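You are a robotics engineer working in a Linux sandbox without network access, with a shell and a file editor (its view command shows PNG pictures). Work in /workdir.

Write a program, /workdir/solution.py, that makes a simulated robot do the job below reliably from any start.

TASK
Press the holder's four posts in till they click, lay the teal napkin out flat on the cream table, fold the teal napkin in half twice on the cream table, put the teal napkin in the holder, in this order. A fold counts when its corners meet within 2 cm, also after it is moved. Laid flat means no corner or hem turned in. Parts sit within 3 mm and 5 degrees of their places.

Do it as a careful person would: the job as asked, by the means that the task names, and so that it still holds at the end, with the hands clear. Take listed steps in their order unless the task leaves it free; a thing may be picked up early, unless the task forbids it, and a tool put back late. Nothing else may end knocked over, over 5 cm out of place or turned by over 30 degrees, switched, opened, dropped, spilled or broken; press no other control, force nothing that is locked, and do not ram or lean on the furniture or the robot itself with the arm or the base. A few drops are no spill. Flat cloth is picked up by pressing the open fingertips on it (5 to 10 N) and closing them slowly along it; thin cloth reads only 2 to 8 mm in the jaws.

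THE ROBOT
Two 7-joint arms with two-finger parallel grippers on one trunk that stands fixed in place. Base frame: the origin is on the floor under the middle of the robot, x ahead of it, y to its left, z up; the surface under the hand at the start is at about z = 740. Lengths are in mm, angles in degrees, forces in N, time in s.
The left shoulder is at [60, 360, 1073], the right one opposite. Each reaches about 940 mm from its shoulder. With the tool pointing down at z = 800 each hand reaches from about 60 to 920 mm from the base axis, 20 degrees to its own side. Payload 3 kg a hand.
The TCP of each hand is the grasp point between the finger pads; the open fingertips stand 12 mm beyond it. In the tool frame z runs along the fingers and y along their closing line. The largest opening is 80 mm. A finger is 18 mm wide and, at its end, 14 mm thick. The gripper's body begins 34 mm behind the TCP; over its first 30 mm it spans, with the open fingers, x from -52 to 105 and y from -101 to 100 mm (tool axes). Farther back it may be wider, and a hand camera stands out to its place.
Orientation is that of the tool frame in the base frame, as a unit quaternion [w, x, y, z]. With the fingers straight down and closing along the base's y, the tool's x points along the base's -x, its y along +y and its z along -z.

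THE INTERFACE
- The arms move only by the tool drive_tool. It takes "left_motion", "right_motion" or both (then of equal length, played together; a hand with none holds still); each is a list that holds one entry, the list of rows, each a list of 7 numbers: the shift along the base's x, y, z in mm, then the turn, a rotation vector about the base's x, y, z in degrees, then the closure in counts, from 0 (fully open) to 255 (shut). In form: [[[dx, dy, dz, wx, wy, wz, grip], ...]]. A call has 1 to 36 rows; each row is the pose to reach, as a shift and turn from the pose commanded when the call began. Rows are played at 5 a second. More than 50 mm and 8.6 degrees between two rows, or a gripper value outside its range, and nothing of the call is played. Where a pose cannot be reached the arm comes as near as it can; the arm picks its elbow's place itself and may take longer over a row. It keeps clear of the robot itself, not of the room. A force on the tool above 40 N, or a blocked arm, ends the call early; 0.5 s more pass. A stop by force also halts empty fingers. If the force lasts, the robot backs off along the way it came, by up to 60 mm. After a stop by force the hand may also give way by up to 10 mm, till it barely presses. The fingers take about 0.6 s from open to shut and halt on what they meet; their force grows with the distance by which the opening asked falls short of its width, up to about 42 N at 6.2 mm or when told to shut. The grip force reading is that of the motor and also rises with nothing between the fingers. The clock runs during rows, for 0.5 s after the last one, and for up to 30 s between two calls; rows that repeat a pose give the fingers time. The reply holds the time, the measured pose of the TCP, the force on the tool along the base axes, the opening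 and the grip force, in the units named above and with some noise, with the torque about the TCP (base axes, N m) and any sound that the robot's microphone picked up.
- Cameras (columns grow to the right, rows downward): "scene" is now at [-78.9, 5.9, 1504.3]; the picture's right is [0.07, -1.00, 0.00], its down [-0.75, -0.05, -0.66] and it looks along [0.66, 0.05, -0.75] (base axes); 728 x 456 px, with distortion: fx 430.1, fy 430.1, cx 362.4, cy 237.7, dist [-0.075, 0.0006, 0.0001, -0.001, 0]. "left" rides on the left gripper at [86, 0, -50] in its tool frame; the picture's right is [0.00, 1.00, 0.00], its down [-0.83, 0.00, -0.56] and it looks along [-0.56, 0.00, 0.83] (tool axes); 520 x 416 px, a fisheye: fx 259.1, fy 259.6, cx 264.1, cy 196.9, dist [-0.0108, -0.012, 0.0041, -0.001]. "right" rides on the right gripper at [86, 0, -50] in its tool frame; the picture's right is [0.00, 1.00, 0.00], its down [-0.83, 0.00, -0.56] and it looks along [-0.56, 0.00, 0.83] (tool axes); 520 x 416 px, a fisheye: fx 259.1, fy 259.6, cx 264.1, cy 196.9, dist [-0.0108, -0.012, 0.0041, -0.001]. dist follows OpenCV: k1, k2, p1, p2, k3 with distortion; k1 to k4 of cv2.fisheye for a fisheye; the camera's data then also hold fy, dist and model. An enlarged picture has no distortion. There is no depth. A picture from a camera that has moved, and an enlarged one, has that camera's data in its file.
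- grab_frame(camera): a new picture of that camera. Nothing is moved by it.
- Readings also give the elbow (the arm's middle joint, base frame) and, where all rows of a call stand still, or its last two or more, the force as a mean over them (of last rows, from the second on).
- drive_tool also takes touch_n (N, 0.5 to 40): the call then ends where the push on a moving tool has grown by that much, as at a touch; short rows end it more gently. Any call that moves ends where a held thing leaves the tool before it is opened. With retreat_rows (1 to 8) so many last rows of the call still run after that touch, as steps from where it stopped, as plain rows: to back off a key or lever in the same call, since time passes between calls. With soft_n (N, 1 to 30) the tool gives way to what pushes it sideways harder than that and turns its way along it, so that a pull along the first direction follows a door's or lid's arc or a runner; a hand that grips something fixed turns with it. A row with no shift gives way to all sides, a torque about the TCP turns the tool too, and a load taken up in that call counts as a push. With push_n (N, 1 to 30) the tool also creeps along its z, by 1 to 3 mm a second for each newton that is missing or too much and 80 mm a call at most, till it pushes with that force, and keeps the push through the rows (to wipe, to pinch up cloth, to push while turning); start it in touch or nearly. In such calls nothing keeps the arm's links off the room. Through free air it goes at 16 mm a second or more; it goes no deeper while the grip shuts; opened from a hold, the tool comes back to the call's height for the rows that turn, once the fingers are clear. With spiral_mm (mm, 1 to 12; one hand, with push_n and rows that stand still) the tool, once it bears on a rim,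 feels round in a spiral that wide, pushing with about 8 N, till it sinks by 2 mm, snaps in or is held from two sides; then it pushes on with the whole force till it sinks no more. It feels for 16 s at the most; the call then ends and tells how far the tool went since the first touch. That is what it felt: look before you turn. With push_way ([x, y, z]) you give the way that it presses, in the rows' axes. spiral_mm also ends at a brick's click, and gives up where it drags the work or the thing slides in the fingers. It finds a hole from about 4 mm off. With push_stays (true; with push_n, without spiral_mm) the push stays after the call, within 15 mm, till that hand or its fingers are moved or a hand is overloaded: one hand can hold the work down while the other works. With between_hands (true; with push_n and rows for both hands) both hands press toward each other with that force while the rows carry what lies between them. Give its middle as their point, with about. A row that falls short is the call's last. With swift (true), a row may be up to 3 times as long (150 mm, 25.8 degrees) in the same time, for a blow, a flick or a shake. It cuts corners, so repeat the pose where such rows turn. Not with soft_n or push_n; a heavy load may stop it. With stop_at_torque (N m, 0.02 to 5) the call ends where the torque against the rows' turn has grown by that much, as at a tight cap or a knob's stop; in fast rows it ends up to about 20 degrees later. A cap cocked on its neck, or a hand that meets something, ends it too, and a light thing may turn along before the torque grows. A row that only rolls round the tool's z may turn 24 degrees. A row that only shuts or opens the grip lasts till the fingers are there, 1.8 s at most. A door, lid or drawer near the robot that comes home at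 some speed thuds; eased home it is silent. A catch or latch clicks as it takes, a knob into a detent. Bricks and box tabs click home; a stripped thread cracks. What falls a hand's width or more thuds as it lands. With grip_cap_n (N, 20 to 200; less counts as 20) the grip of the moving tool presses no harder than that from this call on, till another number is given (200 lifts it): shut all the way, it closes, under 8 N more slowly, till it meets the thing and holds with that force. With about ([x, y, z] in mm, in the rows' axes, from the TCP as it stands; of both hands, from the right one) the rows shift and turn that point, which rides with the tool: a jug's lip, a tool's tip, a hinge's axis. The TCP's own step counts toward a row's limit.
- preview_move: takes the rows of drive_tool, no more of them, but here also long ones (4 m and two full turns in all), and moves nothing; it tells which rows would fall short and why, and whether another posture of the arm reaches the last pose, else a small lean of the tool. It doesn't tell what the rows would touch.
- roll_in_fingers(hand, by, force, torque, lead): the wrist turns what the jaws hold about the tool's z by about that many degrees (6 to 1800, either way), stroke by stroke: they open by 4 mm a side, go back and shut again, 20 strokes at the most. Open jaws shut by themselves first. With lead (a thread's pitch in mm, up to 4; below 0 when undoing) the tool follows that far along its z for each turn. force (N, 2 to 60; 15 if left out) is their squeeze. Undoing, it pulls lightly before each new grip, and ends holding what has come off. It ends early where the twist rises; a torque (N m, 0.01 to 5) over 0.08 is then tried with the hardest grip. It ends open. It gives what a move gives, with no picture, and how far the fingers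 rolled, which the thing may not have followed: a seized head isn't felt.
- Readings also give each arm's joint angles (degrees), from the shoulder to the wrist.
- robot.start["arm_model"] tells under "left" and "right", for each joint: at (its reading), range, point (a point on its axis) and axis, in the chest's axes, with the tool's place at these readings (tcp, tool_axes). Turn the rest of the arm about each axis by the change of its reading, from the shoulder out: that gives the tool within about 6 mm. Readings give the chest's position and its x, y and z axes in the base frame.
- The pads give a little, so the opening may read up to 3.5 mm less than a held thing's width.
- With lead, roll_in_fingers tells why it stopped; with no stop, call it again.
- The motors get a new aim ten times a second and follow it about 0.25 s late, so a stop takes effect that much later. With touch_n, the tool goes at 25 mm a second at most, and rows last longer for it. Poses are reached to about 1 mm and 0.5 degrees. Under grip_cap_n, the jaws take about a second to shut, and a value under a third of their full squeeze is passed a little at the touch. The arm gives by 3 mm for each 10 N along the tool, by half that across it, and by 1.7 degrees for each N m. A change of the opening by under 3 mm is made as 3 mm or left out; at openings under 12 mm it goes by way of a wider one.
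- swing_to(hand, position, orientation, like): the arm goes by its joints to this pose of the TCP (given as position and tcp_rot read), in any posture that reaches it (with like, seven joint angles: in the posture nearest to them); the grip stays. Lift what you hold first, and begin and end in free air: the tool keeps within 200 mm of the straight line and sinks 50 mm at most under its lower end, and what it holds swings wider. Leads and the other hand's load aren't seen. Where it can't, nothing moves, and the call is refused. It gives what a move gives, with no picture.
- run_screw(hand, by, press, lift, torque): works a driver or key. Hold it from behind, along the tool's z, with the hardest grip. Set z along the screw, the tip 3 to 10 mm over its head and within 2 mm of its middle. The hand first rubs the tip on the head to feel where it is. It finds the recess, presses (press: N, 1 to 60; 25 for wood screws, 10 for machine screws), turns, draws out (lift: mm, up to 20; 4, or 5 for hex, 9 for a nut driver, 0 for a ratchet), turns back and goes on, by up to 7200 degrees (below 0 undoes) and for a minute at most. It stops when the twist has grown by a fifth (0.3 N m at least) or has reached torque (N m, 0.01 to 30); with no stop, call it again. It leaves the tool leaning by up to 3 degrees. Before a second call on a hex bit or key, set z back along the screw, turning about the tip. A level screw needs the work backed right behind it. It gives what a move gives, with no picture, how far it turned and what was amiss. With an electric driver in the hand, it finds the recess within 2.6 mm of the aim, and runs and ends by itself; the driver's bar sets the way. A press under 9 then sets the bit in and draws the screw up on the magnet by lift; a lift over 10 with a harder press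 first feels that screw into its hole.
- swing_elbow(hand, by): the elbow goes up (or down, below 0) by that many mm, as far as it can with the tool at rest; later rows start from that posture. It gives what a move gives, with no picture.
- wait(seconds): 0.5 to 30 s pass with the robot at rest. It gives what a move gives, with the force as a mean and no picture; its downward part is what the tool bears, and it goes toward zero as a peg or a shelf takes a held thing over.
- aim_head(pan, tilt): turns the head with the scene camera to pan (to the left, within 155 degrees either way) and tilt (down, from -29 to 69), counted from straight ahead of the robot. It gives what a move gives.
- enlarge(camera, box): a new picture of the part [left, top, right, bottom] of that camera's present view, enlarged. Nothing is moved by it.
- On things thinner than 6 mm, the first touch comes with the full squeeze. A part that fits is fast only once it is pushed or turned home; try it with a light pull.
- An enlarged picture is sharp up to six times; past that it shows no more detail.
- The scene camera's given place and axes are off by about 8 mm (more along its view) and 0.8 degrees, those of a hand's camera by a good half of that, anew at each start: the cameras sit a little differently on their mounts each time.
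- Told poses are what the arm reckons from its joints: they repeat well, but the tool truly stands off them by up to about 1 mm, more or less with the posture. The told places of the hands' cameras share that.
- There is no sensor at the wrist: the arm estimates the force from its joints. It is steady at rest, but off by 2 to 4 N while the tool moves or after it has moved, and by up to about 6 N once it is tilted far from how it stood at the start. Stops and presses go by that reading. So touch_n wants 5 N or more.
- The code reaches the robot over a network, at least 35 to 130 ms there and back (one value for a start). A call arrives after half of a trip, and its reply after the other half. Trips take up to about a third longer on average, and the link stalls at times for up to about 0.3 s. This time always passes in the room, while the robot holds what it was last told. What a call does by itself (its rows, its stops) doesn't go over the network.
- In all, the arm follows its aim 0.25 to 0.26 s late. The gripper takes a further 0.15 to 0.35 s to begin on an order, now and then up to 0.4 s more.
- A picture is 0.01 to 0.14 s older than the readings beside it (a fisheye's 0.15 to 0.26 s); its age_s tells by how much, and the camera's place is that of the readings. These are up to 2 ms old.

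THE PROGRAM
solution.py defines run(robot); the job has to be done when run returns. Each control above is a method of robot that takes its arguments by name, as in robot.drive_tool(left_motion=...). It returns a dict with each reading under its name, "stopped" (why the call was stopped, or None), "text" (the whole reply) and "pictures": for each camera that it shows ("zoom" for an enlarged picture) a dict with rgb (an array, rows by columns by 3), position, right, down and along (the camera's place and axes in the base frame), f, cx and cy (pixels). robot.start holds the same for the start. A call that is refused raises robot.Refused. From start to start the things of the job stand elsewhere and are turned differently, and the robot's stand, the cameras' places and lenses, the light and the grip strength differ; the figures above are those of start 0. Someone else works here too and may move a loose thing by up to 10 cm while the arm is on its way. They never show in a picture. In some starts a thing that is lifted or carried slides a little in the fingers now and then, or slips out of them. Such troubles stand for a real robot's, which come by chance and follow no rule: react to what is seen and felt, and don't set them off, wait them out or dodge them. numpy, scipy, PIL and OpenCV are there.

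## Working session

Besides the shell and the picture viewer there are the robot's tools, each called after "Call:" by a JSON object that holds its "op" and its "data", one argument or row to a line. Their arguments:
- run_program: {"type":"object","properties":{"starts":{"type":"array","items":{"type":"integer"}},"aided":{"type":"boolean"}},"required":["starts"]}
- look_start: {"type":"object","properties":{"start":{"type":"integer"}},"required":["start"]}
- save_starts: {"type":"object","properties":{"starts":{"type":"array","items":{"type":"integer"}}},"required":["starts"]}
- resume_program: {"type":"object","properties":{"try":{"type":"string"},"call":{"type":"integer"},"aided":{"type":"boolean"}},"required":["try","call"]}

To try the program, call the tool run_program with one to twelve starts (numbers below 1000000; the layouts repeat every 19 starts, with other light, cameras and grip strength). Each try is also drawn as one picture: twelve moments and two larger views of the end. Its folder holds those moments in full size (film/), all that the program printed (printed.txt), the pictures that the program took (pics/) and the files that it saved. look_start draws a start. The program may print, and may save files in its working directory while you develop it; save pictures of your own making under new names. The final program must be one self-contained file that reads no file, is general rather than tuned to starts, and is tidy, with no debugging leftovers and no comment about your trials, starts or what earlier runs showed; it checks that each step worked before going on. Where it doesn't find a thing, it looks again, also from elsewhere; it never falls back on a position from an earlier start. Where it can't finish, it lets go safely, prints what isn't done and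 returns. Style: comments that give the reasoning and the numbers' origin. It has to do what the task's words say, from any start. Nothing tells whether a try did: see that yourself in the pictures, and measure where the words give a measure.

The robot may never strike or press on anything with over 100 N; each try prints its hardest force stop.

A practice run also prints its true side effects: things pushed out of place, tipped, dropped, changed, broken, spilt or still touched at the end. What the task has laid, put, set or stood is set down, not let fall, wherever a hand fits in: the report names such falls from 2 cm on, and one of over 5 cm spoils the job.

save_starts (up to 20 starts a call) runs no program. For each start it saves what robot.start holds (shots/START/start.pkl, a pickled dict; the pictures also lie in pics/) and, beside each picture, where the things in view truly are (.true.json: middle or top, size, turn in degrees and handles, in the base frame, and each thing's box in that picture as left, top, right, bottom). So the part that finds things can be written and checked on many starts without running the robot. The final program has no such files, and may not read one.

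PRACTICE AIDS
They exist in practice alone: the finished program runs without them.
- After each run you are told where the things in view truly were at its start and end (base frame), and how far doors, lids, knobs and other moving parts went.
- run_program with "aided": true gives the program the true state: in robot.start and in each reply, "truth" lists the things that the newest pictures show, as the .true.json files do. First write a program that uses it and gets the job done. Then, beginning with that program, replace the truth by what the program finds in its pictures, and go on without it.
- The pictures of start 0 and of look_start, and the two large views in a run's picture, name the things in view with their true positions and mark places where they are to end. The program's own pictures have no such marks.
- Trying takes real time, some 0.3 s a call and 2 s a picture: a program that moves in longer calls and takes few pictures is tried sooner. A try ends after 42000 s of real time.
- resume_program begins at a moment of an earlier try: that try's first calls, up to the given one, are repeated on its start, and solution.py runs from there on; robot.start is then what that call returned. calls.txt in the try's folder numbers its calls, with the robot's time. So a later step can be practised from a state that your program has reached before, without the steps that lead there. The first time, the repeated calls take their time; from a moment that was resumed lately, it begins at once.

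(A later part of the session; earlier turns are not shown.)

```bash
cd /workdir && ls bak runs | tr '\n' ' ' | cut -c1-3000; echo; for r in runs/102_start{45,46,49,51,54}; do echo == $r; grep -E "#fold|#loaded|@|middle|lying (left|right)|misfit" $r/log.txt | grep -A14 -m1 -B8 "#fold_first" | cut -c1-200; done
```

```text
bak: c10 c11 c12 c13 c5 c6 c7 c8 c9  runs: 003_start0 004_start0 005_start18 005_start5 005_start9 006_start0 006_start17 006_start18 006_start2 006_start24 006_start7 007_start0 007_start18 007_start24 007_start7 008_start7 009_start0 009_start18 009_start5 009_start7 010_start0 010_start1 010_start15 010_start16 010_start17 010_start18 010_start5 010_start7 011_start1 011_start15 011_start17 011_start32 011_start5 011_start7 012_start32 013_start1 013_start15 013_start32 013_start7 014_start15 015_start1 015_start13 015_start15 015_start17 015_start5 015_start7 016_start0 016_start11 016_start14 016_start16 016_start2 016_start4 016_start7 016_start9 017_start0 017_start11 017_start14 017_start16 017_start4 017_start7 018_start9 019_start9 020_start9 021_start9 022_start9 023_start9 024_start9 025_start9 026_start9 027_start9 028_start9 029_start9 030_start9 031_start9 032_start9 033_start9 034_start9 035_start9 036_start9 037_start9 038_start9 039_start9 040_start9 041_start9 042_start9 043_start0 043_start1 043_start10 043_start11 043_start13 043_start2 043_start3 043_start4 043_start5 043_start6 043_start7 043_start8 044_start7 045_start7 046_start7 047_start7 048_start7 049_start7 050_start7 051_start7 052_start0 052_start1 052_start10 052_start11 052_start13 052_start17 052_start2 052_start3 052_start4 052_start5 052_start6 052_start8 053_start0 054_start9 055_start0 055_start1 055_start10 055_start11 055_start15 055_start2 055_start4 055_start5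 055_start6 055_start7 055_start8 055_start9 056_start11 057_start11 058_start11 059_start11 060_start11 061_start11 062_start11 063_start11 064_start11 065_start11 066_start11 067_start11 068_start11 069_start11 070_start11 071_start11 072_start11 073_start11 074_start11 075_start11 076_start11 077_start11 078_start11 079_start11 080_start11 081_start11 082_start11 083_start11 084_start11 085_start11 086_start17 087_start17 088_start11 089_start2 089_start8 090_start8 091_start13 092_start13 093_start19 093_start20 093_start21 093_start22 093_start24 093_start26 093_start27 093_start30 093_start32 093_start34 093_start35 093_start36 094_start24 095_start11 096_start11 097_start11 098_start11 099_start11 100_start11 101_start11 102_start38 102_start39 102_start40 102_start41 102_start43 102_start45 102_start46 102_start49 102_start51 102_start53 102_start54 102_start56 

== runs/102_start45
  @held 266 [2.0, 2.3] [[-7, -271, -31], [354, -318, -20], [365, 50, -29], [-4, 4, -29]]
  @hang 289 [2.0, 2.3] [[-20, -295, -21], [35, -301, -349], [26, 58, -345], [3, 10, -26]]
  lying left (array([-9.5, 14.4]), [(2, 17, 7)])
  lying right (array([-35.5,  21.5]), [(1, 14, 6)])
  lying left (array([ 4.1, -2.1]), [(2, 13, 6)])
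  lying right (array([0.3, 2.2]), [(1, 13, 7)])
  @down 266 [2.0, 2.3] [[-8, -282, -14], [-3, -310, -15], [-12, 46, -15], [1, 14, -15]]
  @after 349 [58.1, 58.4] [[-10, -346, -203], [-1, -356, -205], [-11, 0, -205], [1, 15, -204]]
  #fold_first max 371 [[10, 8, 2], [0, 0, 0], [355, -19, 0], [369, -32, 1]]
 misfit 18
  middle [[np.float64(-6.0), np.float64(-4.0)], [np.float64(-7.0), np.float64(-1.0)]] -3.0 [2.  0.6] [[-171, -13], [-181, -21], [174, -24], [189, -37]]
  @held 162 [1.7, 1.7] [[-145, -4, -29], [-155, -8, -31], [157, 16, -30], [170, -18, -30]]
  @hang 162 [1.7, 1.7] [[-19, -5, -161], [0, -11, -169], [3, 8, -183], [13, -39, -197]]
  @down 163 [1.7, 1.7] [[-154, -7, -15], [-157, -7, -18], [-170, 9, -18], [-178, -30, -19]]
  @after 162 [65.7, 65.7] [[-153, -6, -199], [-156, -5, -203], [-170, 11, -203], [-177, -28, -204]]
  #fold_second max 40 [[25, 21, 5], [22, 22, 1], [9, 38, 1], [0, 0, 0]]
 misfit 20
  @down 267 [2.0, 2.0] [[-9, -281, -16], [336, -312, 3], [362, 39, -9], [-1, 14, -15]]
== runs/102_start46
  @held 261 [2.5, 2.2] [[-6, -263, -31], [360, -318, -31], [363, 53, -31], [-5, 9, -27]]
  @hang 289 [2.5, 2.2] [[-17, -293, -24], [13, -309, -357], [12, 39, -350], [-4, -5, -28]]
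  lying left (array([-24.9,  10.7]), [(2, 0, 4)])
  lying right (array([-31.5,  16.4]), [(1, -3, -3)])
  lying left (array([ 0.7, -2. ]), [(2, 0, 5)])
  lying right (array([-3.1,  4. ]), [(1, 0, -4)])
  @down 265 [2.5, 2.2] [[-6, -280, -14], [-17, -319, -14], [-18, 45, -12], [-5, 15, -14]]
  @after 348 [58.3, 58.3] [[-6, -362, -202], [-14, -371, -203], [-18, 3, -202], [-4, 9, -200]]
  #fold_first max 380 [[9, -9, 1], [0, 0, 0], [374, -7, 1], [379, -21, 3]]
 misfit 13
  middle [[np.float64(-7.5), np.float64(5.0)], [np.float64(-10.0), np.float64(6.0)]] -6.5 [-1.2  4.1] [[-183, -12], [-192, -3], [182, -2], [188, -16]]
  @held 163 [1.8, 1.8] [[-164, 2, -30], [-176, 6, -31], [160, 13, -30], [166, 1, -28]]
  @hang 164 [1.8, 1.8] [[1, -1, -179], [-30, -96, -211], [98, -162, -211], [3, -5, -183]]
  @down 164 [1.8, 1.8] [[-169, -5, -20], [-237, -135, -20], [-154, -164, -20], [-168, -2, -20]]
  @after 163 [65.9, 65.9] [[-172, 5, -204], [-255, -127, -204], [-166, -155, -204], [-169, 7, -204]]
  #fold_second max 161 [[0, 0, 0], [-86, -129, 0], [2, -159, 0], [2, 2, 0]]
 misfit 126
  @down 262 [2.2, 2.2] [[10, 12, -17], [8, -277, -16], [-355, -320, -13], [-346, 31, -16]]
  @held 259 [2.2, 2.2] [[355, 66, -31], [362, -309, -31], [-5, -268, -28], [4, 0, -16]]
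  @hang 287 [2.2, 2.2] [[37, 60, -332], [12, -303, -360], [-16, -294, -24], [8, 1, -16]]
  lying left (array([12.3,  3.6]), [(0, 15, -5)])
  lying right (array([-12.3,  16.1]), [(1, -2, 1)])
  lying left (array([ 3.6, -4.7]), [(0, 12, -5)])
== runs/102_start49
  @held 264 [1.7, 2.4] [[-5, 7, -28], [-6, -270, -28], [359, -325, -30], [363, 40, -30]]
  @hang 288 [1.7, 2.4] [[-1, 15, -20], [-17, -293, -22], [-2, -325, -354], [-2, 30, -346]]
  lying left (array([-22. , -17.5]), [(3, 1, 0)])
  lying right (array([-22.5, -11. ]), [(2, 2, 0)])
  lying left (array([-0. , -4.5]), [(3, 1, -1)])
  lying right (array([-0.2, -6.5]), [(2, 1, 10)])
  @down 265 [1.7, 2.4] [[-2, 14, -14], [-3, -281, -14], [-17, -311, -6], [-15, 55, -14]]
  @after 347 [58.1, 58.1] [[-11, 11, -203], [-2, -361, -199], [-17, -359, -200], [-15, 17, -204]]
  #fold_first max 379 [[-7, -4, 1], [-378, -11, 5], [-377, 4, 4], [0, 0, 0]]
 misfit 11
  middle [[np.float64(-5.5), np.float64(0.5)], [np.float64(-6.0), np.float64(2.5)]] -5.5 [-1.2  4.1] [[181, -6], [-191, -19], [-189, -4], [187, -2]]
  @held 161 [3.4, 1.7] [[148, 23, -30], [-169, -1, -26], [-171, 11, -26], [164, 17, -30]]
  @hang 161 [3.4, 1.7] [[8, 19, -166], [-6, -3, -183], [-3, 9, -187], [11, 9, -187]]
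  @down 161 [3.4, 1.7] [[-149, 21, -19], [-171, 1, -13], [-172, 15, -15], [-171, 11, -19]]
  @after 162 [65.6, 65.6] [[-148, 22, -204], [-170, 2, -198], [-172, 14, -200], [-171, 10, -204]]
  #fold_second max 30 [[0, 0, 0], [-22, -20, 6], [-24, -7, 4], [-23, -11, 0]]
 misfit 8
  @held 152 [7.8, 4.1] [[-118, 15, -30], [-136, -8, -24], [-139, 4, -26], [-138, 2, -30]]
  @hang 153 [7.5, 4.1] [[-1, 12, -141], [-17, -8, -149], [-10, 1, -153], [1, 0, -156]]
  @down 153 [7.5, 4.1] [[-117, 11, -34], [-138, -7, -25], [-139, 2, -32], [-135, -3, -33]]
  @after 154 [79.9, 79.9] [[-155, 8, -187], [-173, -6, -179], [-174, 2, -185], [-173, -5, -187]]
  #loaded max 24 [[0, 0, 0], [-19, -13, 8], [-20, -5, 2], [-19, -12, 0]]
== runs/102_start51
  @held 260 [2.2, 2.2] [[360, -324, -31], [366, 49, -31], [-6, 8, -26], [-3, -272, -22]]
  @hang 287 [2.2, 2.2] [[5, -317, -358], [2, 40, -348], [-3, 13, -22], [-8, -301, -16]]
  lying left (array([-25.5, -11.7]), [(1, -1, 1)])
  lying right (array([-21.9,  -5.2]), [(0, 0, 1)])
  lying left (array([-0.3, -4.2]), [(1, 0, 0)])
  lying right (array([-2.1,  3.6]), [(0, 2, 1)])
  @down 264 [2.2, 2.2] [[-15, -313, -7], [-16, 50, -14], [-3, 14, -14], [-1, -280, -14]]
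  @after 346 [58.5, 58.0] [[-14, -359, -199], [-15, 15, -204], [-8, 12, -203], [-3, -358, -194]]
  #fold_first max 374 [[-374, -4, 5], [0, 0, 0], [-3, -7, 1], [-373, -14, 10]]
 misfit 19
  middle [[np.float64(-6.5), np.float64(4.5)], [np.float64(-6.0), np.float64(2.5)]] -4.0 [-1.9  2.8] [[-188, -2], [186, 5], [183, -2], [-187, -13]]
  @held 164 [4.8, 1.7] [[-167, 11, -26], [166, 16, -31], [146, 28, -29], [-165, 1, -22]]
  @hang 164 [4.8, 1.7] [[-7, 6, -185], [6, 7, -191], [7, 13, -178], [-12, -1, -179]]
  @down 165 [3.5, 1.8] [[-168, 13, -13], [-172, 7, -19], [-155, 17, -19], [-165, 3, -8]]
  @after 164 [65.9, 65.5] [[-167, 18, -199], [-172, 11, -205], [-154, 21, -205], [-166, 6, -195]]
  #fold_second max 21 [[5, 6, 6], [0, 0, 0], [18, 9, 0], [6, -5, 10]]
 misfit 13
  @held 152 [6.2, 4.1] [[-131, 18, -27], [-136, 15, -32], [-120, 22, -32], [-111, 14, -20]]
  @hang 152 [6.0, 4.1] [[-17, 17, -148], [-3, 18, -155], [-2, 17, -162], [-47, 3, -121]]
  @down 152 [6.0, 4.1] [[-128, 22, -27], [-134, 20, -33], [-130, 21, -33], [-115, 18, -23]]
  @after 151 [79.9, 79.9] [[-164, 22, -179], [-169, 21, -186], [-165, 21, -186], [-155, 18, -175]]
  #loaded max 18 [[5, 1, 7], [0, 0, 0], [4, 0, 0], [14, -4, 11]]
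== runs/102_start54
  @held 259 [2.2, 1.6] [[-6, 8, -27], [3, -284, -22], [358, -323, -31], [357, 50, -31]]
  @hang 289 [2.2, 1.6] [[-4, 15, -21], [4, -314, -19], [48, -310, -363], [7, 47, -345]]
  lying left None
  lying right (array([-45.5,  25.5]), [(2, 31, -8)])
  lying left (array([ 15.7, -26.3]), [(3, 0, -4)])
  lying right (array([ 7.7, -0.4]), [(2, 25, -9)])
  @down 266 [2.2, 1.6] [[-4, 14, -13], [10, -292, -12], [16, -317, -13], [-18, 45, -13]]
  @after 347 [57.8, 57.9] [[-6, 18, -201], [-11, -339, -198], [-5, -353, -203], [-19, 18, -203]]
  #fold_first max 371 [[371, -6, 2], [14, 6, 5], [0, 0, 0], [371, 6, 0]]
 misfit 14
  middle [[np.float64(-16.0), np.float64(4.0)], [np.float64(-6.5), np.float64(4.0)]] -2.5 [0. 0.] [[191, -14], [-166, -19], [-179, -25], [191, -2]]
  @held 163 [2.9, 1.8] [[168, 0, -29], [-150, -8, -29], [-159, -12, -31], [169, 11, -31]]
  @hang 164 [2.7, 1.8] [[25, -9, -180], [-4, -15, -176], [4, -9, -183], [20, 8, -184]]
  @down 163 [2.9, 1.8] [[-154, 10, -20], [-166, -11, -14], [-168, -7, -16], [-167, 11, -18]]
  @after 164 [66.1, 65.4] [[-152, 16, -204], [-166, -2, -200], [-167, 0, -201], [-165, 18, -203]]
  #fold_second max 23 [[0, 0, 0], [-14, -17, 4], [-16, -15, 3], [-12, 3, 1]]
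 misfit 18
  @held 152 [6.5, 3.1] [[-121, 9, -29], [-131, -15, -25], [-131, -10, -27], [-133, 8, -27]]
  @hang 153 [6.3, 3.0] [[0, -9, -167], [-12, -19, -148], [-9, -12, -148], [-4, 7, -155]]
  @down 153 [6.5, 3.0] [[-137, -7, -32], [-134, -17, -26], [-131, -13, -30], [-137, 5, -31]]
  @after 152 [80.0, 80.0] [[-177, -10, -186], [-173, -22, -181], [-170, -17, -184], [-175, 0, -185]]
  #loaded max 22 [[0, 0, 0], [3, -12, 5], [6, -8, 2], [2, 10, 1]]
  @after 710 [80.0, 31.9] [[55, -673, -491], [59, -685, -486], [62, -681, -489], [56, -662, -490]]
```

```bash
cd /workdir && cat /tmp/top.py /tmp/sq2.py /tmp/ld.py /tmp/ed.py; cat /tmp/mk.sh /tmp/last.sh; ls notes* 2>/dev/null
```

```text
# usage: top.py cols px run:tags-or-indices[:tmin] ... : head views rectified
import sys; sys.path.insert(0,'/tmp')
from off import *
from ld import load
import cv2
cols,px=int(sys.argv[1]),int(sys.argv[2]); out=[]
for a in sys.argv[3:]:
  r,idx,*t=a.split(':'); D=load(r); lo,hi=(int(t[0]),int(t[1]) if len(t)>1 else 9999) if t else (0,9999)
  for i in ([int(i) for i in idx.split(',')] if idx[0].isdigit() else [i for i,d in enumerate(D) if d['tag'] in idx.split(',') and lo<=i<=hi]):
    d=D[i]; v=m.View(d['picture'],d['mount']); tr=d['truth']; o=m.Outline(v,d['cream'],d['table'])
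    half=max(o.length*0.68,150); ch=m.Chart(o.box[:2],half,2*half/(px-1)); im=v.sample(ch.grid(760 if 'load' in d['tag'] or d['tag']=='end' else 742))[:px,:px,::-1]
    im=np.clip(255*(im/255.)**.7,0,255).astype(np.uint8).copy()
    if tr:
      for k,c in enumerate(tr['own_corners']): p=tuple(int(x) for x in ch.cells(c)); cv2.circle(im,p,2,(0,0,255),-1); cv2.putText(im,str(k),(p[0]+3,p[1]),0,.35,(0,0,255),1)
    cv2.putText(im,f"{r.split('start')[1]} {i} {d['tag']} {tr and tr['lies_open']}",(3,12),0,.42,(0,0,0),1); out.append(im)
while len(out)%cols: out.append(out[0]*0)
cv2.imwrite('/workdir/v/a.png',np.vstack([np.hstack(out[k:k+cols]) for k in range(0,len(out),cols)]))
import sys,pickle,cv2,numpy as np
from ld import load
# usage: sq2.py cols scale run:i,j,k ... : crops round the fingers
cols,sc=int(sys.argv[1]),float(sys.argv[2]); out=[]
for a in sys.argv[3:]:
  r,idx=a.split(':'); D=load(r)
  for i in (idx.split(',') if idx[0].isdigit() else [i for i,d in enumerate(D) if d['tag'] in idx.split(',')]):
    d=D[int(i)]; im=d['picture']['rgb'][...,::-1]
    if d['camera']!='scene': im=im[70:330,114:414]
    im=cv2.resize(im,(int(300*sc),int(260*sc)),interpolation=cv2.INTER_AREA if sc<1 or d['camera']=='scene' else cv2.INTER_CUBIC)
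    im=np.clip(255*(im/255.)**.6,0,255).astype(np.uint8)
    cv2.putText(im,f"{r.split('start')[1]} {i} {d['tag']} {d['camera'][0]}",(3,13),0,.45,(0,0,255),1); out.append(im)
while len(out)%cols: out.append(out[0]*0)
cv2.imwrite('/workdir/v/a.png',np.vstack([np.hstack(out[k:k+cols]) for k in range(0,len(out),cols)]))
import pickle,cv2
def load(r):
    D=pickle.load(open(f'/workdir/runs/{r}/seen.pkl','rb'))
    for d in D:
        if d['picture']['rgb'].ndim<3: d['picture']['rgb']=cv2.imdecode(d['picture']['rgb'],1)
    return D
def sub(path, old, new, cnt=1):
    t=open(path).read()
    assert t.count(old)>=1, (path, old[:60])
    open(path,'w').write(t.replace(old,new) if cnt==0 else t.replace(old,new,cnt))
def between(path, a, b, new):
    t=open(path).read(); i=t.index(a); j=t.index(b,i) if b else len(t)
    open(path,'w').write(t[:i]+new+t[j:])
A,B,C,D,E_,F,G=['/workdir/src/%s.py'%n for n in('a_core','b_vision','c_room','d_posts','e_shape','f_cloth','g_napkin')]
#!/bin/bash
# usage: mk.sh STATE_RUN helper.py <<< body
cd /workdir; { cat src/$2; cat; } > src/z99.py; python3 src/build.py z99.py state=$1
#!/bin/bash
cd /workdir; date; r=$(ls runs | tail -1); src/lg.sh runs/$r ${3:-1,50} 200; tail -5 runs/$r/printed.txt; [ -n "$1" ] && python3 /tmp/sq2.py ${2:-6 0.95} $r:$1
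```

```bash
cd /workdir && ls bak/c12 bak/c13 | tr '\n' ' '; grep -n "def fold" -A42 bak/c12/g_napkin.py | cut -c1-170 | head -90; for r in runs/09[5-9]_start11 runs/10[01]_start11; do echo == $r; grep -E "#|@held|pinch|RIM|try" $r/log.txt | grep -v SEE | cut -c1-170 | tail -7; done
```

```text
bak/c12: a_core.py b_vision.py c_room.py d_posts.py e_shape.py f_cloth.py g_napkin.py h_main.py zdev.py  bak/c13: a_core.py b_vision.py c_room.py d_posts.py e_shape.py f_cloth.py g_napkin.py h_main.py 277:    def fold_over(self, way, hem, ahead, foot, spans):
278-        """Goes that way and on along the arc; True if the hands still hold at its end.
279-
280-        The hands' cameras see where the lower half's corners have come to lie, and the arc is set by that.
281-        They are to end {hand: span} to each side of the middle between the hands.
282-        """
283-        hands, hold = self.hands, Hold(self.hands.poses())
284-        for part, speed in ((slice(0, 3), 140), (slice(3, 4), 100)):
285-            if not hands.carry(way + self.arc(hold, hem, ahead, foot)[part], speed, rest=2):
286-                return False
287-            way, line, middles = [], np.sign(ahead[0]) * left_of(ahead), {}
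288-            for hand in HANDS:
289-                view, out = self.room.look(hand), SIDE[hand] * line
290-                found = find_corner(view, self.room.cream[hand], hem + spans[hand] * out, ahead, -out, 50.0)
291-                keep(self.room, "arc", view, hand); log("  lying", hand, found and ((found[0] - spans[hand] * out - hem) @ np.array([ahead, line]).T, near_truth(self.
292-                if found is not None:
293-                    middles[hand] = found[0] - spans[hand] * out
294-            if len(middles) == 2:
295-                # The ends are a span apart along the line, so what they differ by square to it is the hem's turn.
296-                ahead = unit(ahead - line * ((middles["left"] - middles["right"]) @ ahead) / sum(spans.values()))
297-            hem = np.mean(list(middles.values()), 0) if middles else hem
298-        return hands.carry(self.arc(hold, hem, ahead, foot)[4:], 70)
299-
300:    def fold_first(self, outline):
301-        """Lifts the napkin by its near hem, lays its lower half down aslant, and comes back over that.
302-
303-        Aslant, because the hands can't stand behind each other as close as the second fold would need.
304-        """
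305-        hands, ahead, foot = self.hands, heading(SLANT), HEM_INSET + 3
306-        hem, hang = self.spot - NAPKIN / 4 * ahead, NAPKIN - HEM_INSET
307-        # The lower hem is drawn along the table for 100 mm before more of the cloth comes down, so it trails.
308-        # More than half is laid down; rolling that back keeps the upper half taut.
309-        marks = ((-50, hang - 28), (25, hang - 72), (NAPKIN / 2 + 38, hang - NAPKIN / 2 - 58))
310-
311-        def lead(hold):
312-            return next((s for s in (-140, -120, -100) if hold.poses(hem + s * ahead, TOUCH_Z + hang + 35, SLANT)), -80)
313-
314-        def run_up(hold):
315-            return [hold.poses(hem + s * ahead, TOUCH_Z + z, SLANT) for s, z in ((lead(hold), hang + 8), *marks)]
316-
317-        def lift(hold):
318-            return hold.lift_way(hem + lead(hold) * ahead, TOUCH_Z + hang + 35, SLANT)
319-
320-        def route(hold):    # the cameras have to be on the side of the lower hem
321-            return max(map(abs, hold.yaws.values())) < 45 and lift(hold) + run_up(hold) + self.arc(hold, hem, ahead, foot)
322-
323-        if self.take_edge(outline, 180, NAPKIN, hem_pinch, route):
324-            if hands.carry(lift(Hold(hands.poses())), 180):
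325-                hands.draw_taut(Hold(hands.poses()).gap + 40, 3.0)
326-                probe(hands, "hang")  # DEV
327-                if self.fold_over(run_up(Hold(hands.poses())), hem, ahead, foot, dict.fromkeys(HANDS, NAPKIN / 2)):
328-                    return hands.iron_out()
329-            hands.let_go()
330-
331:    def fold_second(self, outline):
332-        """Draws the strip nearer by its near end, till the hands reach its far end, and lays the one on the other."""
333-        hands, ahead, foot = self.hands, outline.side(180)[0], EDGE_JAWS[2] - 6
334-        hem = outline.box[:2] - NAPKIN / 2 * ahead
335-        hem += max(0.0, dist(hem, SHOULDER["right"][:2]) - 760) * ahead
336-
337-        def lift(hold):     # a strip held 185 mm up sags so that its end trails 245 mm behind
338-            return [hold.poses(hem + s * ahead, TOUCH_Z + z, wrap(angle_of(ahead), 180)) for s, z in ((245, 185), (228, 112))]
339-
340-        if self.take_edge(outline, 180, NAPKIN / 2, functools.partial(edge_pinch, layers=2),
341-                          lambda hold: lift(hold) + self.arc(hold, hem, ahead, foot)):
342-            hold = Hold(hands.poses())
343-            hands.carry(lift(hold), 70)
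344-            probe(hands, "drawn")  # DEV
345-            if self.fold_over([], hem, ahead, foot, {hand: hold.gap / 2 + EDGE_INSET[hand] for hand in HANDS}):
346-                hands.shift(-16 * UP, speed=40)
347-                hands.press(3.0, HANDS)
348-                probe(hands, "down")  # DEV
349-            hands.let_go(1)
350-
351-    def strip_misfit(self, outline):
352-        """About how far the corners are from meeting: each half sticks out by half of it."""
353-        return max(abs(outline.length - 367), 2 * abs(outline.width - 187), 400 * (0.955 - outline.fill))
354-
355-    def square_misfit(self, outline):
356-        return max(2 * abs(outline.length - 190), 2 * abs(outline.width - 183), 400 * (0.955 - outline.fill))
357-
358-    # -- into the holder --
359-
360-    def fetch_holder(self, outline):
361-        """Slides the holder to where both hands reach it, just to the right of the folded napkin."""
362-        room = self.room
363-        room.slide_holder(np.array([580.0, outline.points[:, 1].min() - 155, 90 * round(room.holder[2] / 90)]), 10.0, 10.0)
364-
365-    def load(self, outline):
366-        """Takes the folded napkin by its far edge, where the corners are, and lays it down between the posts."""
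== runs/095_start11
  pinch <[477.5  94.7 752. ] yaw -64 lean [ 0. -0.]> <[543.7 -31.  753.9] yaw 116 lean [-6.6 13.5]> off [ 1.4  0.4 -0.4] [ 1.4 -0.2 -0. ] F [7.1 5.8] w [3.0, 2.2] t 416.0
  @held 142 [3.0, 2.2] [[327, 24, -30], [322, 21, -19], [5, 31, 8], [0, 13, -12]]
  #open max 44 [[0, 0, 0], [-2, -1, 8], [-7, 0, 7], [-33, -18, 22]]
  #over max 16 [[0, 0, 0], [-1, 0, 4], [6, -2, 1], [1, -15, 6]]
  #pressed max 16 [[0, 0, 0], [-1, 0, 1], [9, -4, 3], [1, -15, 3]]
  #after max 25 [[0, 0, 0], [-3, -2, 8], [6, -3, 4], [-3, -17, 19]]
== runs/096_start11
== runs/097_start11
  pinch <[505.1  37.9 752. ] yaw -64 lean [ 0. -0.]> off [1.1 0.  0. ] F [7.] w [2.8] t 414.4
  @held 0 [2.8] [[251, 230, -29], [249, 226, -18], [-63, 50, -29], [-58, 32, -26]]
  #down max 114 [[0, 0, 0], [-5, -3, 11], [-12, 9, 17], [-102, -50, 10]]
  #open max 114 [[0, 0, 0], [-5, -3, 12], [-10, 9, 10], [-97, -61, 9]]
  #over max 103 [[0, 0, 0], [-5, -3, 12], [-9, 10, 9], [-71, -72, 16]]
  #pressed max 100 [[0, 0, 0], [-5, -3, 12], [-9, 10, 9], [-68, -70, 6]]
  #after max 106 [[0, 0, 0], [-4, -4, 12], [-9, 10, 8], [-79, -69, 6]]
== runs/098_start11
  pinch <[476.7  94.7 752. ] yaw -64 lean [ 0. -0.]> <[543.8 -30.6 753.9] yaw 116 lean [-6.6 13.5]> off [1.3 0.  0. ] [ 1.6 -0.1 -0.2] F [7.5 5.9] w [2.5, 2.5] t 417.8
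  @held 142 [2.5, 2.5] [[328, 21, -29], [324, 17, -18], [3, 31, 8], [0, 13, -13]]
  #open max 104 [[0, 0, 0], [-15, -16, 0], [-94, 4, 20], [-102, 19, 1]]
  #after max 104 [[0, 0, 0], [-15, -16, 0], [-94, 3, 19], [-102, 19, 1]]
== runs/099_start11
  #open max 41 [[0, 0, 0], [-6, 0, 10], [20, -9, 18], [-15, -19, 33]]
  #over max 35 [[0, 0, 0], [-4, 1, 6], [26, -16, 0], [0, -17, 16]]
  #pressed max 37 [[0, 0, 0], [-4, 2, 2], [30, -15, 0], [1, -17, 6]]
  #up max 36 [[0, 0, 0], [-4, 2, 2], [29, -13, 0], [-1, -15, 11]]
  #forth max 50 [[0, 0, 0], [-4, 0, 6], [25, -15, 5], [-11, -25, 38]]
  #loose max 33 [[0, 0, 0], [-4, 0, 6], [25, -15, 4], [13, -20, 20]]
  #after max 33 [[0, 0, 0], [-4, 0, 6], [25, -15, 4], [13, -20, 20]]
== runs/100_start11
  pinch <[619.9 187.  752.9] yaw -64 lean [ 2.6 -5.4]> <[689.4  45.4 752.9] yaw 116 lean [-2.6  5.4]> off [1.7 0.3 0.1] [ 2.5  0.1 -0.1] F [6.1 6.4] w [3.0, 2.8] t 418.2
  @held 158 [3.0, 2.8] [[153, 11, -29], [147, 8, -18], [-148, 6, -29], [-157, -4, -29]]
  #after max 46 [[-8, -2, 1], [0, 0, 0], [-16, -9, 1], [-35, -30, 0]]
== runs/101_start11
  @held 149 [2.2, 2.8] [[168, 15, -32], [161, 13, -21], [-159, 12, -32], [-169, 1, -32]]
  #after max 20 [[0, 0, 0], [14, 4, 0], [11, 8, 0], [-2, -7, 1]]
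```

```bash
cd /workdir && grep -l "border ok\|BORDER" runs/*/log.txt | tr '\n' ' '; echo; for r in $(grep -l "border ok\|BORDER" runs/*/log.txt | tail -9); do echo == $r; grep -A6 -B1 "border ok\|BORDER" $r | grep -E "border|BORDER|SEE|pinch|#" | cut -c1-210 | head -6; done; grep -n "def fold" bak/c*/g_napkin.py
```

```text
runs/042_start9/log.txt runs/043_start10/log.txt runs/043_start4/log.txt runs/043_start6/log.txt runs/043_start7/log.txt runs/052_start0/log.txt runs/052_start10/log.txt runs/052_start11/log.txt runs/052_start17/log.txt runs/052_start6/log.txt 
== runs/043_start10/log.txt
  centring ([np.float64(11.4), np.float64(1.8)], 'border ok') (('left', 'right'),)
  pinch <[591.1 250.9 752. ] yaw -93 lean [-0. -0.]> <[562.2 -76.3 752. ] yaw 87 lean [0. 0.]> off [ 0.7 -0.6  2. ] [1.1 0.4 1.5] F [ 8.6 10.5] w [2.0, 2.0] t 846.8
SEE s1 [578.  65.  40.] 372 189 fill 0.9 area 63 C 3 | open 0.5 top 755 hems 32 375 29 358 diag 386 347 z [747 741 741 745] t 869
  centring ([np.float64(15.4), np.float64(4.6)], 'border ok') (('right',), ('left',))
  pinch <[614.7   5.6 752. ] yaw 127 lean [-0.  0.]> off [0.1 0.2 1.8] F [8.5] w [2.8] t 938.9
  pinch <[533.6 133.  752. ] yaw -53 lean [ 0. -0.]> off [0.6 0.2 2.8] F [10.5] w [3.0] t 950.4
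== runs/043_start4/log.txt
  centring ([np.float64(-1.7), np.float64(-0.5)], 'border ok') (('left', 'right'),)
  pinch <[565.4 249.4 752. ] yaw -89 lean [ 0. -0.]> <[581.7 -85.4 752. ] yaw 91 lean [-0.  0.]> off [ 0.8 -0.   1.3] [1.6 0.6 1.4] F [6.9 8.2] w [2.2, 1.9] t 584.3
SEE s1 [584.  68.  39.] 370 198 fill 0.886 area 65 C 3 | open 0.49 top 767 hems 23 373 7 374 diag 381 367 z [741 741 748 747] t 607
  centring ([np.float64(-6.1), np.float64(-7.9)], 'border ok') (('left', 'right'),)
  pinch <[523.4 126.2 752. ] yaw -51 lean [ 0. -0.]> <[617.9   4.7 752. ] yaw 129 lean [-0.  0.]> off [0.6 0.1 1.7] [0.4 0.1 1.6] F [8.7 9. ] w [2.6, 2.6] t 659.8
SEE s2 [593. 156.   3.] 200 190 fill 0.927 area 35 C 2 | open 0.27 top 768 hems 19 5 21 9 diag 15 26 z [745 742 741 740] t 681
== runs/043_start6/log.txt
  centring ([np.float64(0.5), np.float64(1.0)], 'border ok') (('left', 'right'),)
  pinch <[576. 298. 752.] yaw -90 lean [ 0. -0.]> <[575.5 -27.5 752. ] yaw 90 lean [0. 0.]> off [0.5 0.1 1.3] [ 0.3 -0.1  1.4] F [8.9 9.2] w [2.1, 2.1] t 654.0
SEE s1 [567. 118.  40.] 371 188 fill 0.922 area 64 C 4 | open 0.5 top 765 hems 19 373 10 373 diag 383 363 z [749 743 741 741] t 676
  centring ([np.float64(2.1), np.float64(0.5)], 'border ok') (('right',), ('left',))
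  pinch <[612.1  64.5 752. ] yaw 129 lean [-0.  0.]> off [1.  0.2 1.7] F [8.9] w [2.4] t 723.8
  pinch <[524.7 173.9 752. ] yaw -51 lean [ 0. -0.]> off [ 0.2 -0.2  1.9] F [9.1] w [3.3] t 739.0
== runs/043_start7/log.txt
  centring ([np.float64(-2.5), np.float64(-17.0)], 'BORDER WRONG') (('left', 'right'),)
  pinch <[585.8 360.5 752. ] yaw 87 lean [0. 0.]> <[565.6  18.3 752. ] yaw 87 lean [0. 0.]> off [ 1.  -0.1  1.8] [0.4 0.3 1.4] F [13.3 10.4] w [11.0, 2.2] t 846.4
SEE s1 [579. 163.  42.] 377 187 fill 0.934 area 66 C 4 | open 0.52 top 757 hems 40 355 17 374 diag 363 367 z [741 742 748 742] t 869
  centring ([np.float64(-6.0), np.float64(-3.5)], 'border ok') (('right',), ('left',))
  pinch <[623.4 105.  752. ] yaw 130 lean [-0.  0.]> off [0.9 0.6 1.7] F [9.7] w [7.4] t 921.7
  pinch <[521.3 223.  752. ] yaw -50 lean [ 0. -0.]> off [ 0.2 -0.3  1.9] F [9.1] w [2.5] t 937.4
== runs/052_start0/log.txt
  centring ([-1.5, -3.6], 'border ok')
  pinch <[618.6 310.3 752. ] yaw -93 lean [-0. -0.]> <[601.7 -18.7 752. ] yaw 87 lean [0. 0.]> off [-0.1  0.3  1.5] [1.  0.7 1.3] F [9.8 7.6] w [2.2, 2.4] t 902.5
SEE fold_first [591. 110.  40.] 376 186 fill 0.897 cell 0.0 area 63 C 3 | open 0.49 top 765 hems 373 13 376 18 diag 385 364 z [741 745 741 741] t 924
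  centring ([1.3, 2.8], 'border ok')
  pinch <[617.2 298.8 752. ] yaw -90 lean [-0. -0.]> <[617.8 -35.  752. ] yaw 90 lean [0. 0.]> off [ 0.4 -0.1  1.6] [1.1 0.5 1.4] F [9.5 9.5] w [1.9, 2.2] t 1332.2
SEE fold_first [585. 105.  42.] 368 189 fill 0.912 cell 0.0 area 64 C 4 | open 0.5 top 771 hems 377 27 371 40 diag 384 367 z [741 741 741 742] t 1354
== runs/052_start10/log.txt
  centring ([-0.6, -3.0], 'border ok')
  pinch <[598.2 249.  752. ] yaw -90 lean [ 0. -0.]> <[600.2 -82.5 752. ] yaw 90 lean [-0.  0.]> off [ 0.4 -0.3  2.2] [ 0.5 -0.   1.4] F [9.5 7.8] w [2.0, 2.0] t 2408.5
SEE fold_first [580.  67.  39.] 384 193 fill 0.88 cell 0.0 area 65 C 2 | open 0.51 top 762 hems 370 32 361 38 diag 397 333 z [741 755 741 741] t 2431
  centring ([-4.0, -3.5], 'border ok')
  pinch <[612.9 256.8 752. ] yaw -92 lean [-0. -0.]> <[602.5 -76.9 752. ] yaw 88 lean [0. 0.]> off [0.4 0.6 2.3] [ 0.4 -0.2  1.6] F [8.3 7.7] w [2.0, 2.2] t 3895.4
SEE fold_first [581.  60.  41.] 377 189 fill 0.905 cell 0.0 area 65 C 3 | open 0.5 top 764 hems 364 20 379 26 diag 381 362 z [749 751 741 741] t 3918
== runs/052_start11/log.txt
  centring ([-0.6, 2.0], 'border ok')
  pinch <[616.4 252.6 752. ] yaw -90 lean [ 0. -0.]> <[619.9 -77.1 752. ] yaw 90 lean [-0.  0.]> off [ 0.9 -0.5  1.4] [ 1.  -0.2  2. ] F [9.  9.9] w [2.0, 2.0] t 1262.3
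SEE fold_first [648.  52.  39.] 383 186 fill 0.926 cell 0.0 area 66 C 3 | open 0.51 top 766 hems 25 372 30 374 diag 395 351 z [741 741 744 745] t 1284
  centring ([-11.8, 0.0], 'border ok')
  pinch <[581.4 107.  752. ] yaw -51 lean [ 0. -0.]> <[688.4  -7.1 752. ] yaw 129 lean [-0.  0.]> off [ 0.3 -0.8  2.2] [ 1.3 -0.1  2.5] F [9.6 8.7] w [3.0, 2.8] t 1303.1
SEE fold_second [582. 157.  -1.] 225 207 fill 0.795 cell 0.0 area 37 C 3 | open 0.28 top 764 hems 19 85 69 7 diag 70 17 z [741 741 741 741] t 1325
== runs/052_start17/log.txt
  centring ([8.6, 5.3], 'BORDER WRONG')
  pinch <[626.4 235.2 752. ] yaw -91 lean [-0. -0.]> <[620.5 -92.5 752. ] yaw 89 lean [0. 0.]> off [ 1.  -0.2  1.7] [0.5 0.4 1.6] F [9.7 7.4] w [2.0, 2.0] t 859.2
SEE fold_first [650.  61.  36.] 369 202 fill 0.937 cell 0.0 area 70 C 1 | open 0.54 top 755 hems 373 32 369 36 diag 378 366 z [741 744 741 741] t 881
  centring ([-1.3, 1.0], 'border ok')
  pinch <[622.8 246.9 752. ] yaw -89 lean [ 0. -0.]> <[626.9 -83.8 752. ] yaw 91 lean [-0.  0.]> off [ 1.1 -0.5  1.8] [0.2 0.2 1.4] F [8.9 8.2] w [2.0, 2.0] t 1642.0
SEE fold_first [645.  60.  41.] 370 187 fill 0.926 cell 0.0 area 64 C 3 | open 0.51 top 767 hems 378 11 368 24 diag 388 358 z [741 741 741 741] t 1666
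== runs/052_start6/log.txt
  centring ([-2.7, -7.4], 'border ok')
  pinch <[570.7 287.3 752. ] yaw -92 lean [-0. -0.]> <[557.6 -43.6 752. ] yaw 88 lean [0. 0.]> off [-0.4  0.   1.2] [1.2 0.8 1.6] F [6.9 9.8] w [2.1, 2.1] t 1642.8
SEE fold_first [585. 119.  39.] 379 188 fill 0.904 cell 0.0 area 64 C 4 | open 0.5 top 765 hems 371 12 377 10 diag 383 365 z [742 742 741 741] t 1665
  centring ([5.3, -0.5], 'border ok')
  pinch <[531.8 174.3 752. ] yaw -51 lean [ 0. -0.]> <[625.5  49.4 752. ] yaw 129 lean [-0.  0.]> off [ 0.7 -1.   1.8] [0.6 0.2 1.6] F [7.8 9.1] w [8.1, 2.4] t 1729.6
SEE fold_second [562. 142.   7.] 260 181 fill 0.746 cell 0.0 area 35 C 1 | open 0.28 top 773 hems 9 125 26 144 diag 133 136 z [741 741 741 741] t 1751
bak/c10/g_napkin.py:266:    def fold_over(self, way, hem, ahead, foot, spans):
bak/c10/g_napkin.py:289:    def fold_first(self, outline):
bak/c10/g_napkin.py:317:    def fold_second(self, outline):
bak/c11/g_napkin.py:277:    def fold_over(self, way, hem, ahead, foot, spans):
bak/c11/g_napkin.py:300:    def fold_first(self, outline):
bak/c11/g_napkin.py:331:    def fold_second(self, outline):
bak/c12/g_napkin.py:277:    def fold_over(self, way, hem, ahead, foot, spans):
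bak/c12/g_napkin.py:300:    def fold_first(self, outline):
bak/c12/g_napkin.py:331:    def fold_second(self, outline):
bak/c13/g_napkin.py:277:    def fold_over(self, way, hem, ahead, foot, spans):
bak/c13/g_napkin.py:300:    def fold_first(self, outline):
bak/c13/g_napkin.py:331:    def fold_second(self, outline):
bak/c5/g_napkin.py:171:    def fold(self, outline, across, insets, jaws, middle, angle, order=(HANDS,)):
bak/c5/g_napkin.py:225:    def fold_first(self, outline):
bak/c5/g_napkin.py:230:    def fold_second(self, outline):
bak/c6/g_napkin.py:231:    def fold(self, outline, across, insets, jaws, middle, angle):
bak/c6/g_napkin.py:279:    def fold_first(self, outline):
bak/c6/g_napkin.py:284:    def fold_second(self, outline):
bak/c7/g_napkin.py:233:    def fold(self, outline, across, insets, jaws, middle, angle):
bak/c7/g_napkin.py:281:    def fold_first(self, outline):
bak/c7/g_napkin.py:286:    def fold_second(self, outline):
bak/c8/g_napkin.py:233:    def fold(self, outline, across, insets, jaws, middle, angle):
bak/c8/g_napkin.py:281:    def fold_first(self, outline):
bak/c8/g_napkin.py:286:    def fold_second(self, outline):
bak/c9/g_napkin.py:233:    def fold(self, outline, across, insets, jaws, middle, angle):
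bak/c9/g_napkin.py:281:    def fold_first(self, outline):
bak/c9/g_napkin.py:286:    def fold_second(self, outline):
```

```bash
cd /workdir && cat > /tmp/q.py <<'E'
import sys; sys.path.insert(0,'/tmp')
from ld import load
for r in sys.argv[1:]:
    D=load(r); k=[i for i,d in enumerate(D) if d['tag']=='fold_first'][0]
    print(r,[(i,D[i]['tag'],D[i]['camera'][0]) for i in range(k,min(k+14,len(D)))])
E
python3 /tmp/q.py 102_start49 102_start51 102_start54
```

```text
102_start49 [(36, 'fold_first', 's'), (37, 'top_fold_first', 'r'), (38, 'hover', 'l'), (39, 'hover', 'r'), (40, 'held', 'l'), (41, 'held', 'r'), (42, 'hang', 'l'), (43, 'hang', 'r'), (44, 'down', 'l'), (45, 'down', 'r'), (46, 'after', 'l'), (47, 'after', 'r'), (48, 'fold_second', 's'), (49, 'top_fold_second', 'r')]
102_start51 [(65, 'fold_first', 's'), (66, 'top_fold_first', 'r'), (67, 'hover', 'l'), (68, 'hover', 'r'), (69, 'held', 'l'), (70, 'held', 'r'), (71, 'hang', 'l'), (72, 'hang', 'r'), (73, 'down', 'l'), (74, 'down', 'r'), (75, 'after', 'l'), (76, 'after', 'r'), (77, 'fold_second', 's'), (78, 'top_fold_second', 'r')]
102_start54 [(54, 'fold_first', 's'), (55, 'top_fold_first', 'r'), (56, 'hover', 'l'), (57, 'hover', 'r'), (58, 'held', 'l'), (59, 'held', 'r'), (60, 'hang', 'l'), (61, 'hang', 'r'), (62, 'down', 'l'), (63, 'down', 'r'), (64, 'after', 'l'), (65, 'after', 'r'), (66, 'fold_second', 's'), (67, 'top_fold_second', 'r')]
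```

```bash
cd /workdir && python3 /tmp/sq2.py 5 1.15 102_start49:40,41,42,44,46 102_start51:69,70,71,73,75 102_start54:58,59,60,62,64
```

```text
(no output)
```

View /workdir/v/a.png

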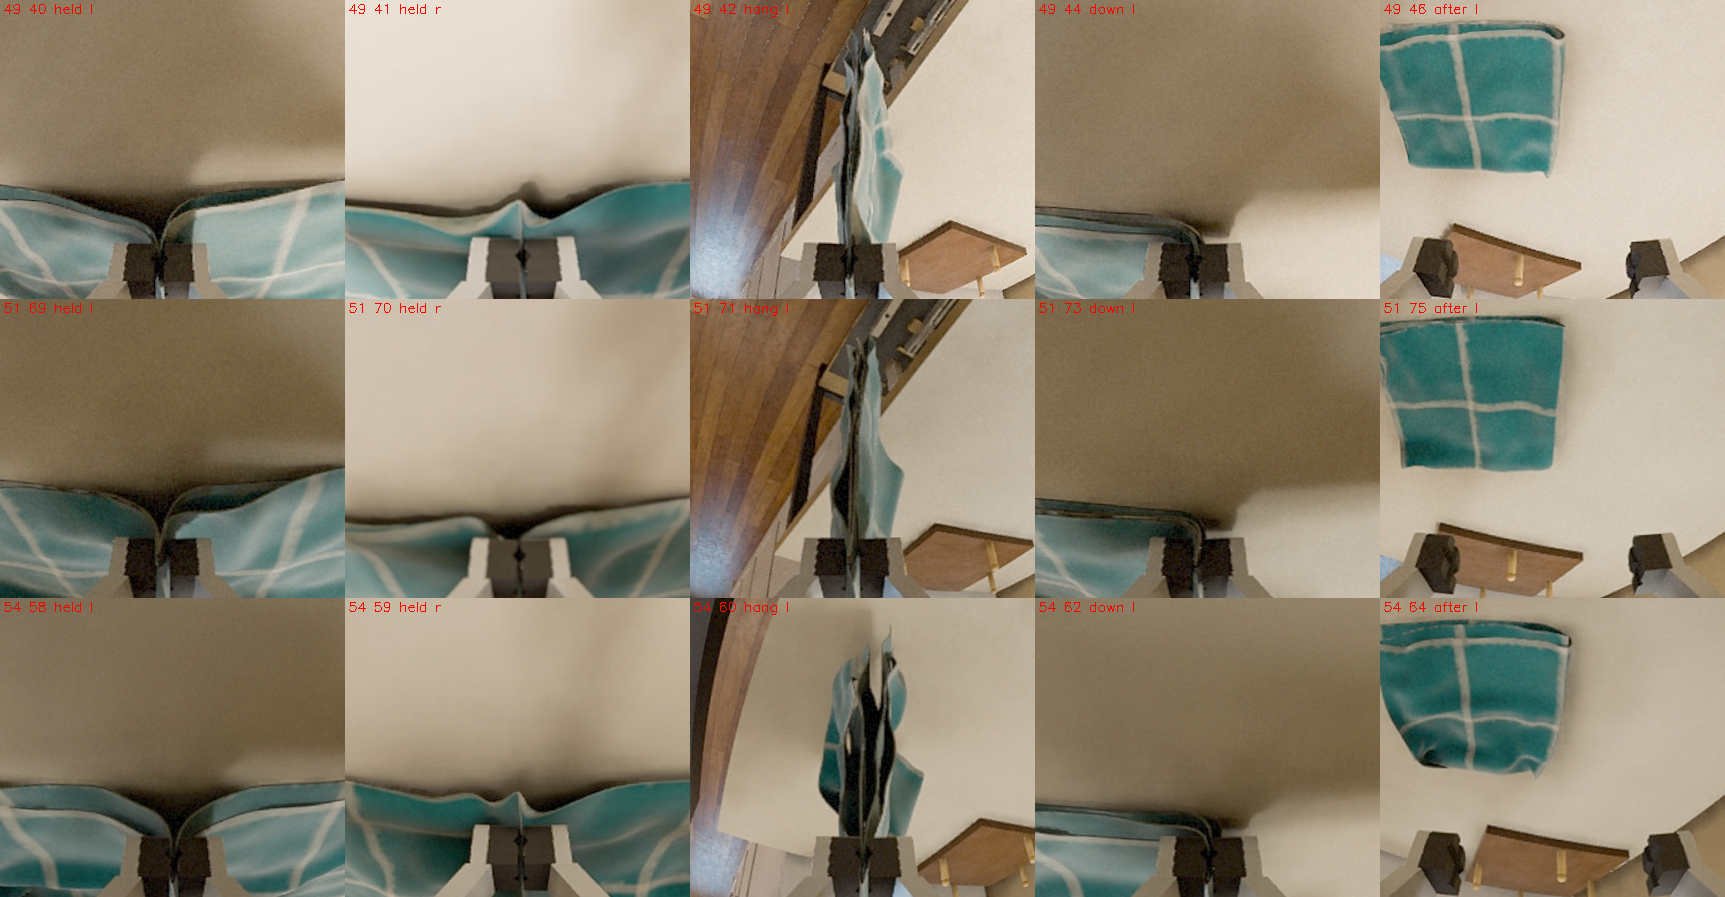

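```bash
cd /workdir && cat /tmp/off.py; cat > /tmp/t5.py <<'E'
import sys; sys.path.insert(0,'/tmp')
from off import *
np=m.np
for lane in (80,130,185):
  for xf in (640,690,740):
    for far,near in (('left','right'),('right','left')):
      row=[]
      for tn in (0,6,12,22,28):
        yf=-180 if far=='left' else 180
        P={far:m.tilted([xf-9,lane,753],yf,10), near:m.tilted([xf-172,lane,753],0,tn)}
        P={h:P[h] for h in m.HANDS}
        try: row.append((round(m.arm_gap(P)),int(all(m.reaches(h,p) for h,p in P.items())),round(m.wrist_bend(near,P[near]))))
        except Exception as e: row.append(None)
      print(lane,xf,'far',far,row)
E
python3 /tmp/t5.py
```

```text
import sys,pickle,numpy as np
sys.path.insert(0,'/workdir/src')
from dev import load_mod
m=load_mod()
def room_for(run):
    s=pickle.load(open(f'/workdir/runs/{run}/state.pkl','rb'))
    r=m.Room.__new__(m.Room); r.__dict__.update(s); r.in_block=[]
    class R:
        def pose(self,h): return m.PARK[h]
        def can_follow(self,w): return True
    r.rig=R(); return r
80 640 far left [(108, 1, 39), (124, 1, 33), (142, 1, 28), (172, 1, 24), (191, 1, 24)]
80 640 far right [(124, 1, 27), (138, 1, 20), (155, 1, 14), (182, 1, 13), (201, 1, 18)]
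80 690 far left [(100, 1, 43), (116, 1, 37), (130, 1, 31), (159, 1, 25), (177, 1, 24)]
80 690 far right [(114, 0, 32), (128, 0, 24), (141, 0, 17), (166, 0, 12), (181, 0, 16)]
80 740 far left [(90, 1, 48), (102, 1, 41), (116, 1, 35), (140, 1, 27), (157, 1, 25)]
80 740 far right [None, None, None, None, None]
130 640 far left [(104, 1, 44), (120, 1, 38), (138, 1, 33), (169, 1, 28), (189, 1, 28)]
130 640 far right [(128, 0, 25), (142, 0, 17), (159, 0, 10), (185, 0, 12), (202, 0, 19)]
130 690 far left [(96, 1, 48), (112, 1, 42), (126, 1, 36), (156, 1, 30), (175, 1, 28)]
130 690 far right [None, None, None, None, None]
130 740 far left [(86, 1, 53), (98, 1, 46), (113, 1, 40), (139, 1, 32), (156, 1, 29)]
130 740 far right [None, None, None, None, None]
185 640 far left [(100, 1, 49), (116, 1, 44), (135, 1, 39), (166, 1, 34), (186, 1, 33)]
185 640 far right [None, None, None, None, None]
185 690 far left [(92, 1, 54), (108, 1, 48), (123, 1, 43), (154, 1, 36), (173, 1, 34)]
185 690 far right [None, None, None, None, None]
185 740 far left [(82, 1, 60), (95, 1, 53), (109, 1, 47), (136, 1, 39), (155, 1, 36)]
185 740 far right [None, None, None, None, None]
```

```bash
cd /workdir && cat > /tmp/t5.py <<'E'
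import sys; sys.path.insert(0,'/tmp')
from off import *
np=m.np
for lane,xn in ((80,450),(130,420),(185,395),(130,480)):
  for slant in (0,-10,-20):
    for far,near in (('left','right'),('right','left')):
      s=slant if far=='right' else -slant
      row=[]
      for tn,tf in ((10,12),(10,28),(17,0),(17,17),(17,28),(28,10),(28,17),(34,10)):
        c=np.array([xn+90,lane]); a=m.heading(s)
        P={far:m.Pose(m.at(c+82*a,753),0,-tf*a), near:m.Pose(m.at(c-82*a,753),0,tn*a)}
        P={h:P[h] for h in m.HANDS}
        try: row.append('%3d/%2d'%(m.arm_gap(P),m.wrist_bend(near,P[near])) if all(m.reaches(h,p) for h,p in P.items()) else '  -   ')
        except Exception as e: row.append('  -   ')
      print(lane,xn,'%3d'%s,'far %5s'%far,*row)
E
echo "(near tilt,far tilt) (10,12),(10,28),(17,0),(17,17),(17,28),(28,10),(28,17),(34,10)"; python3 /tmp/t5.py
```

```text
(near tilt,far tilt) (10,12),(10,28),(17,0),(17,17),(17,28),(28,10),(28,17),(34,10)
80 450   0 far  left 143/28 167/28 134/24 173/24 186/24 194/24 207/24 214/26
80 450   0 far right 156/14   -    150/11 183/11   -    203/18 213/18 222/24
80 450  10 far  left 159/25 190/25 151/19 191/19 210/19 212/17 227/17 230/21
80 450 -10 far right 177/12   -    170/ 7 209/ 7   -    226/18 242/18 241/25
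80 450  20 far  left 176/22 212/22 168/14 210/14 234/14 226/12 245/12 241/17
80 450 -20 far right 196/ 9 234/ 9 185/ 3 231/ 3 255/ 3 241/19 259/19 256/28
130 420   0 far  left 144/32 175/32 134/28 177/28 196/28 198/28 214/28 218/30
130 420   0 far right 165/ 9   -    160/ 9   -      -    214/21   -    231/28
130 420  10 far  left 157/28 193/28 149/23 192/23 214/23 212/21 228/21 229/23
130 420 -10 far right 187/ 6   -    179/ 8 220/ 8   -    233/23 251/23 248/30
130 420  20 far  left 172/25 210/25 163/18 208/18 233/18 223/14 244/14 238/18
130 420 -20 far right 205/ 3 244/ 3 192/ 8 238/ 8 265/ 8 246/26 266/26 261/35
185 395   0 far  left 144/37 180/37 133/34 180/34 201/34 200/33 217/33 220/35
185 395   0 far right   -      -    169/12   -      -      -      -      -   
185 395  10 far  left 154/33 193/33 144/28 191/28 215/28 210/25 228/25 227/27
185 395 -10 far right 196/ 2   -    185/13   -      -    240/30   -    254/35
185 395  20 far  left 168/29 207/29 157/23 204/23 230/23 219/18 240/18 234/20
185 395 -20 far right 211/ 2   -    199/14 244/14   -    252/34 272/34 267/44
130 480   0 far  left 132/35 153/35 124/31 161/31 171/31 184/28 195/28 204/29
130 480   0 far right   -      -    149/ 8   -      -      -      -      -   
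130 480  10 far  left 149/32 175/32 140/25 179/25 195/25 200/20 214/20 220/21
130 480 -10 far right   -      -    172/ 5   -      -      -      -      -   
130 480  20 far  left 165/29 199/29 158/20 199/20 219/20 218/13 234/13 234/15
130 480 -20 far right   -      -    188/ 2   -      -    242/20   -    257/29
```

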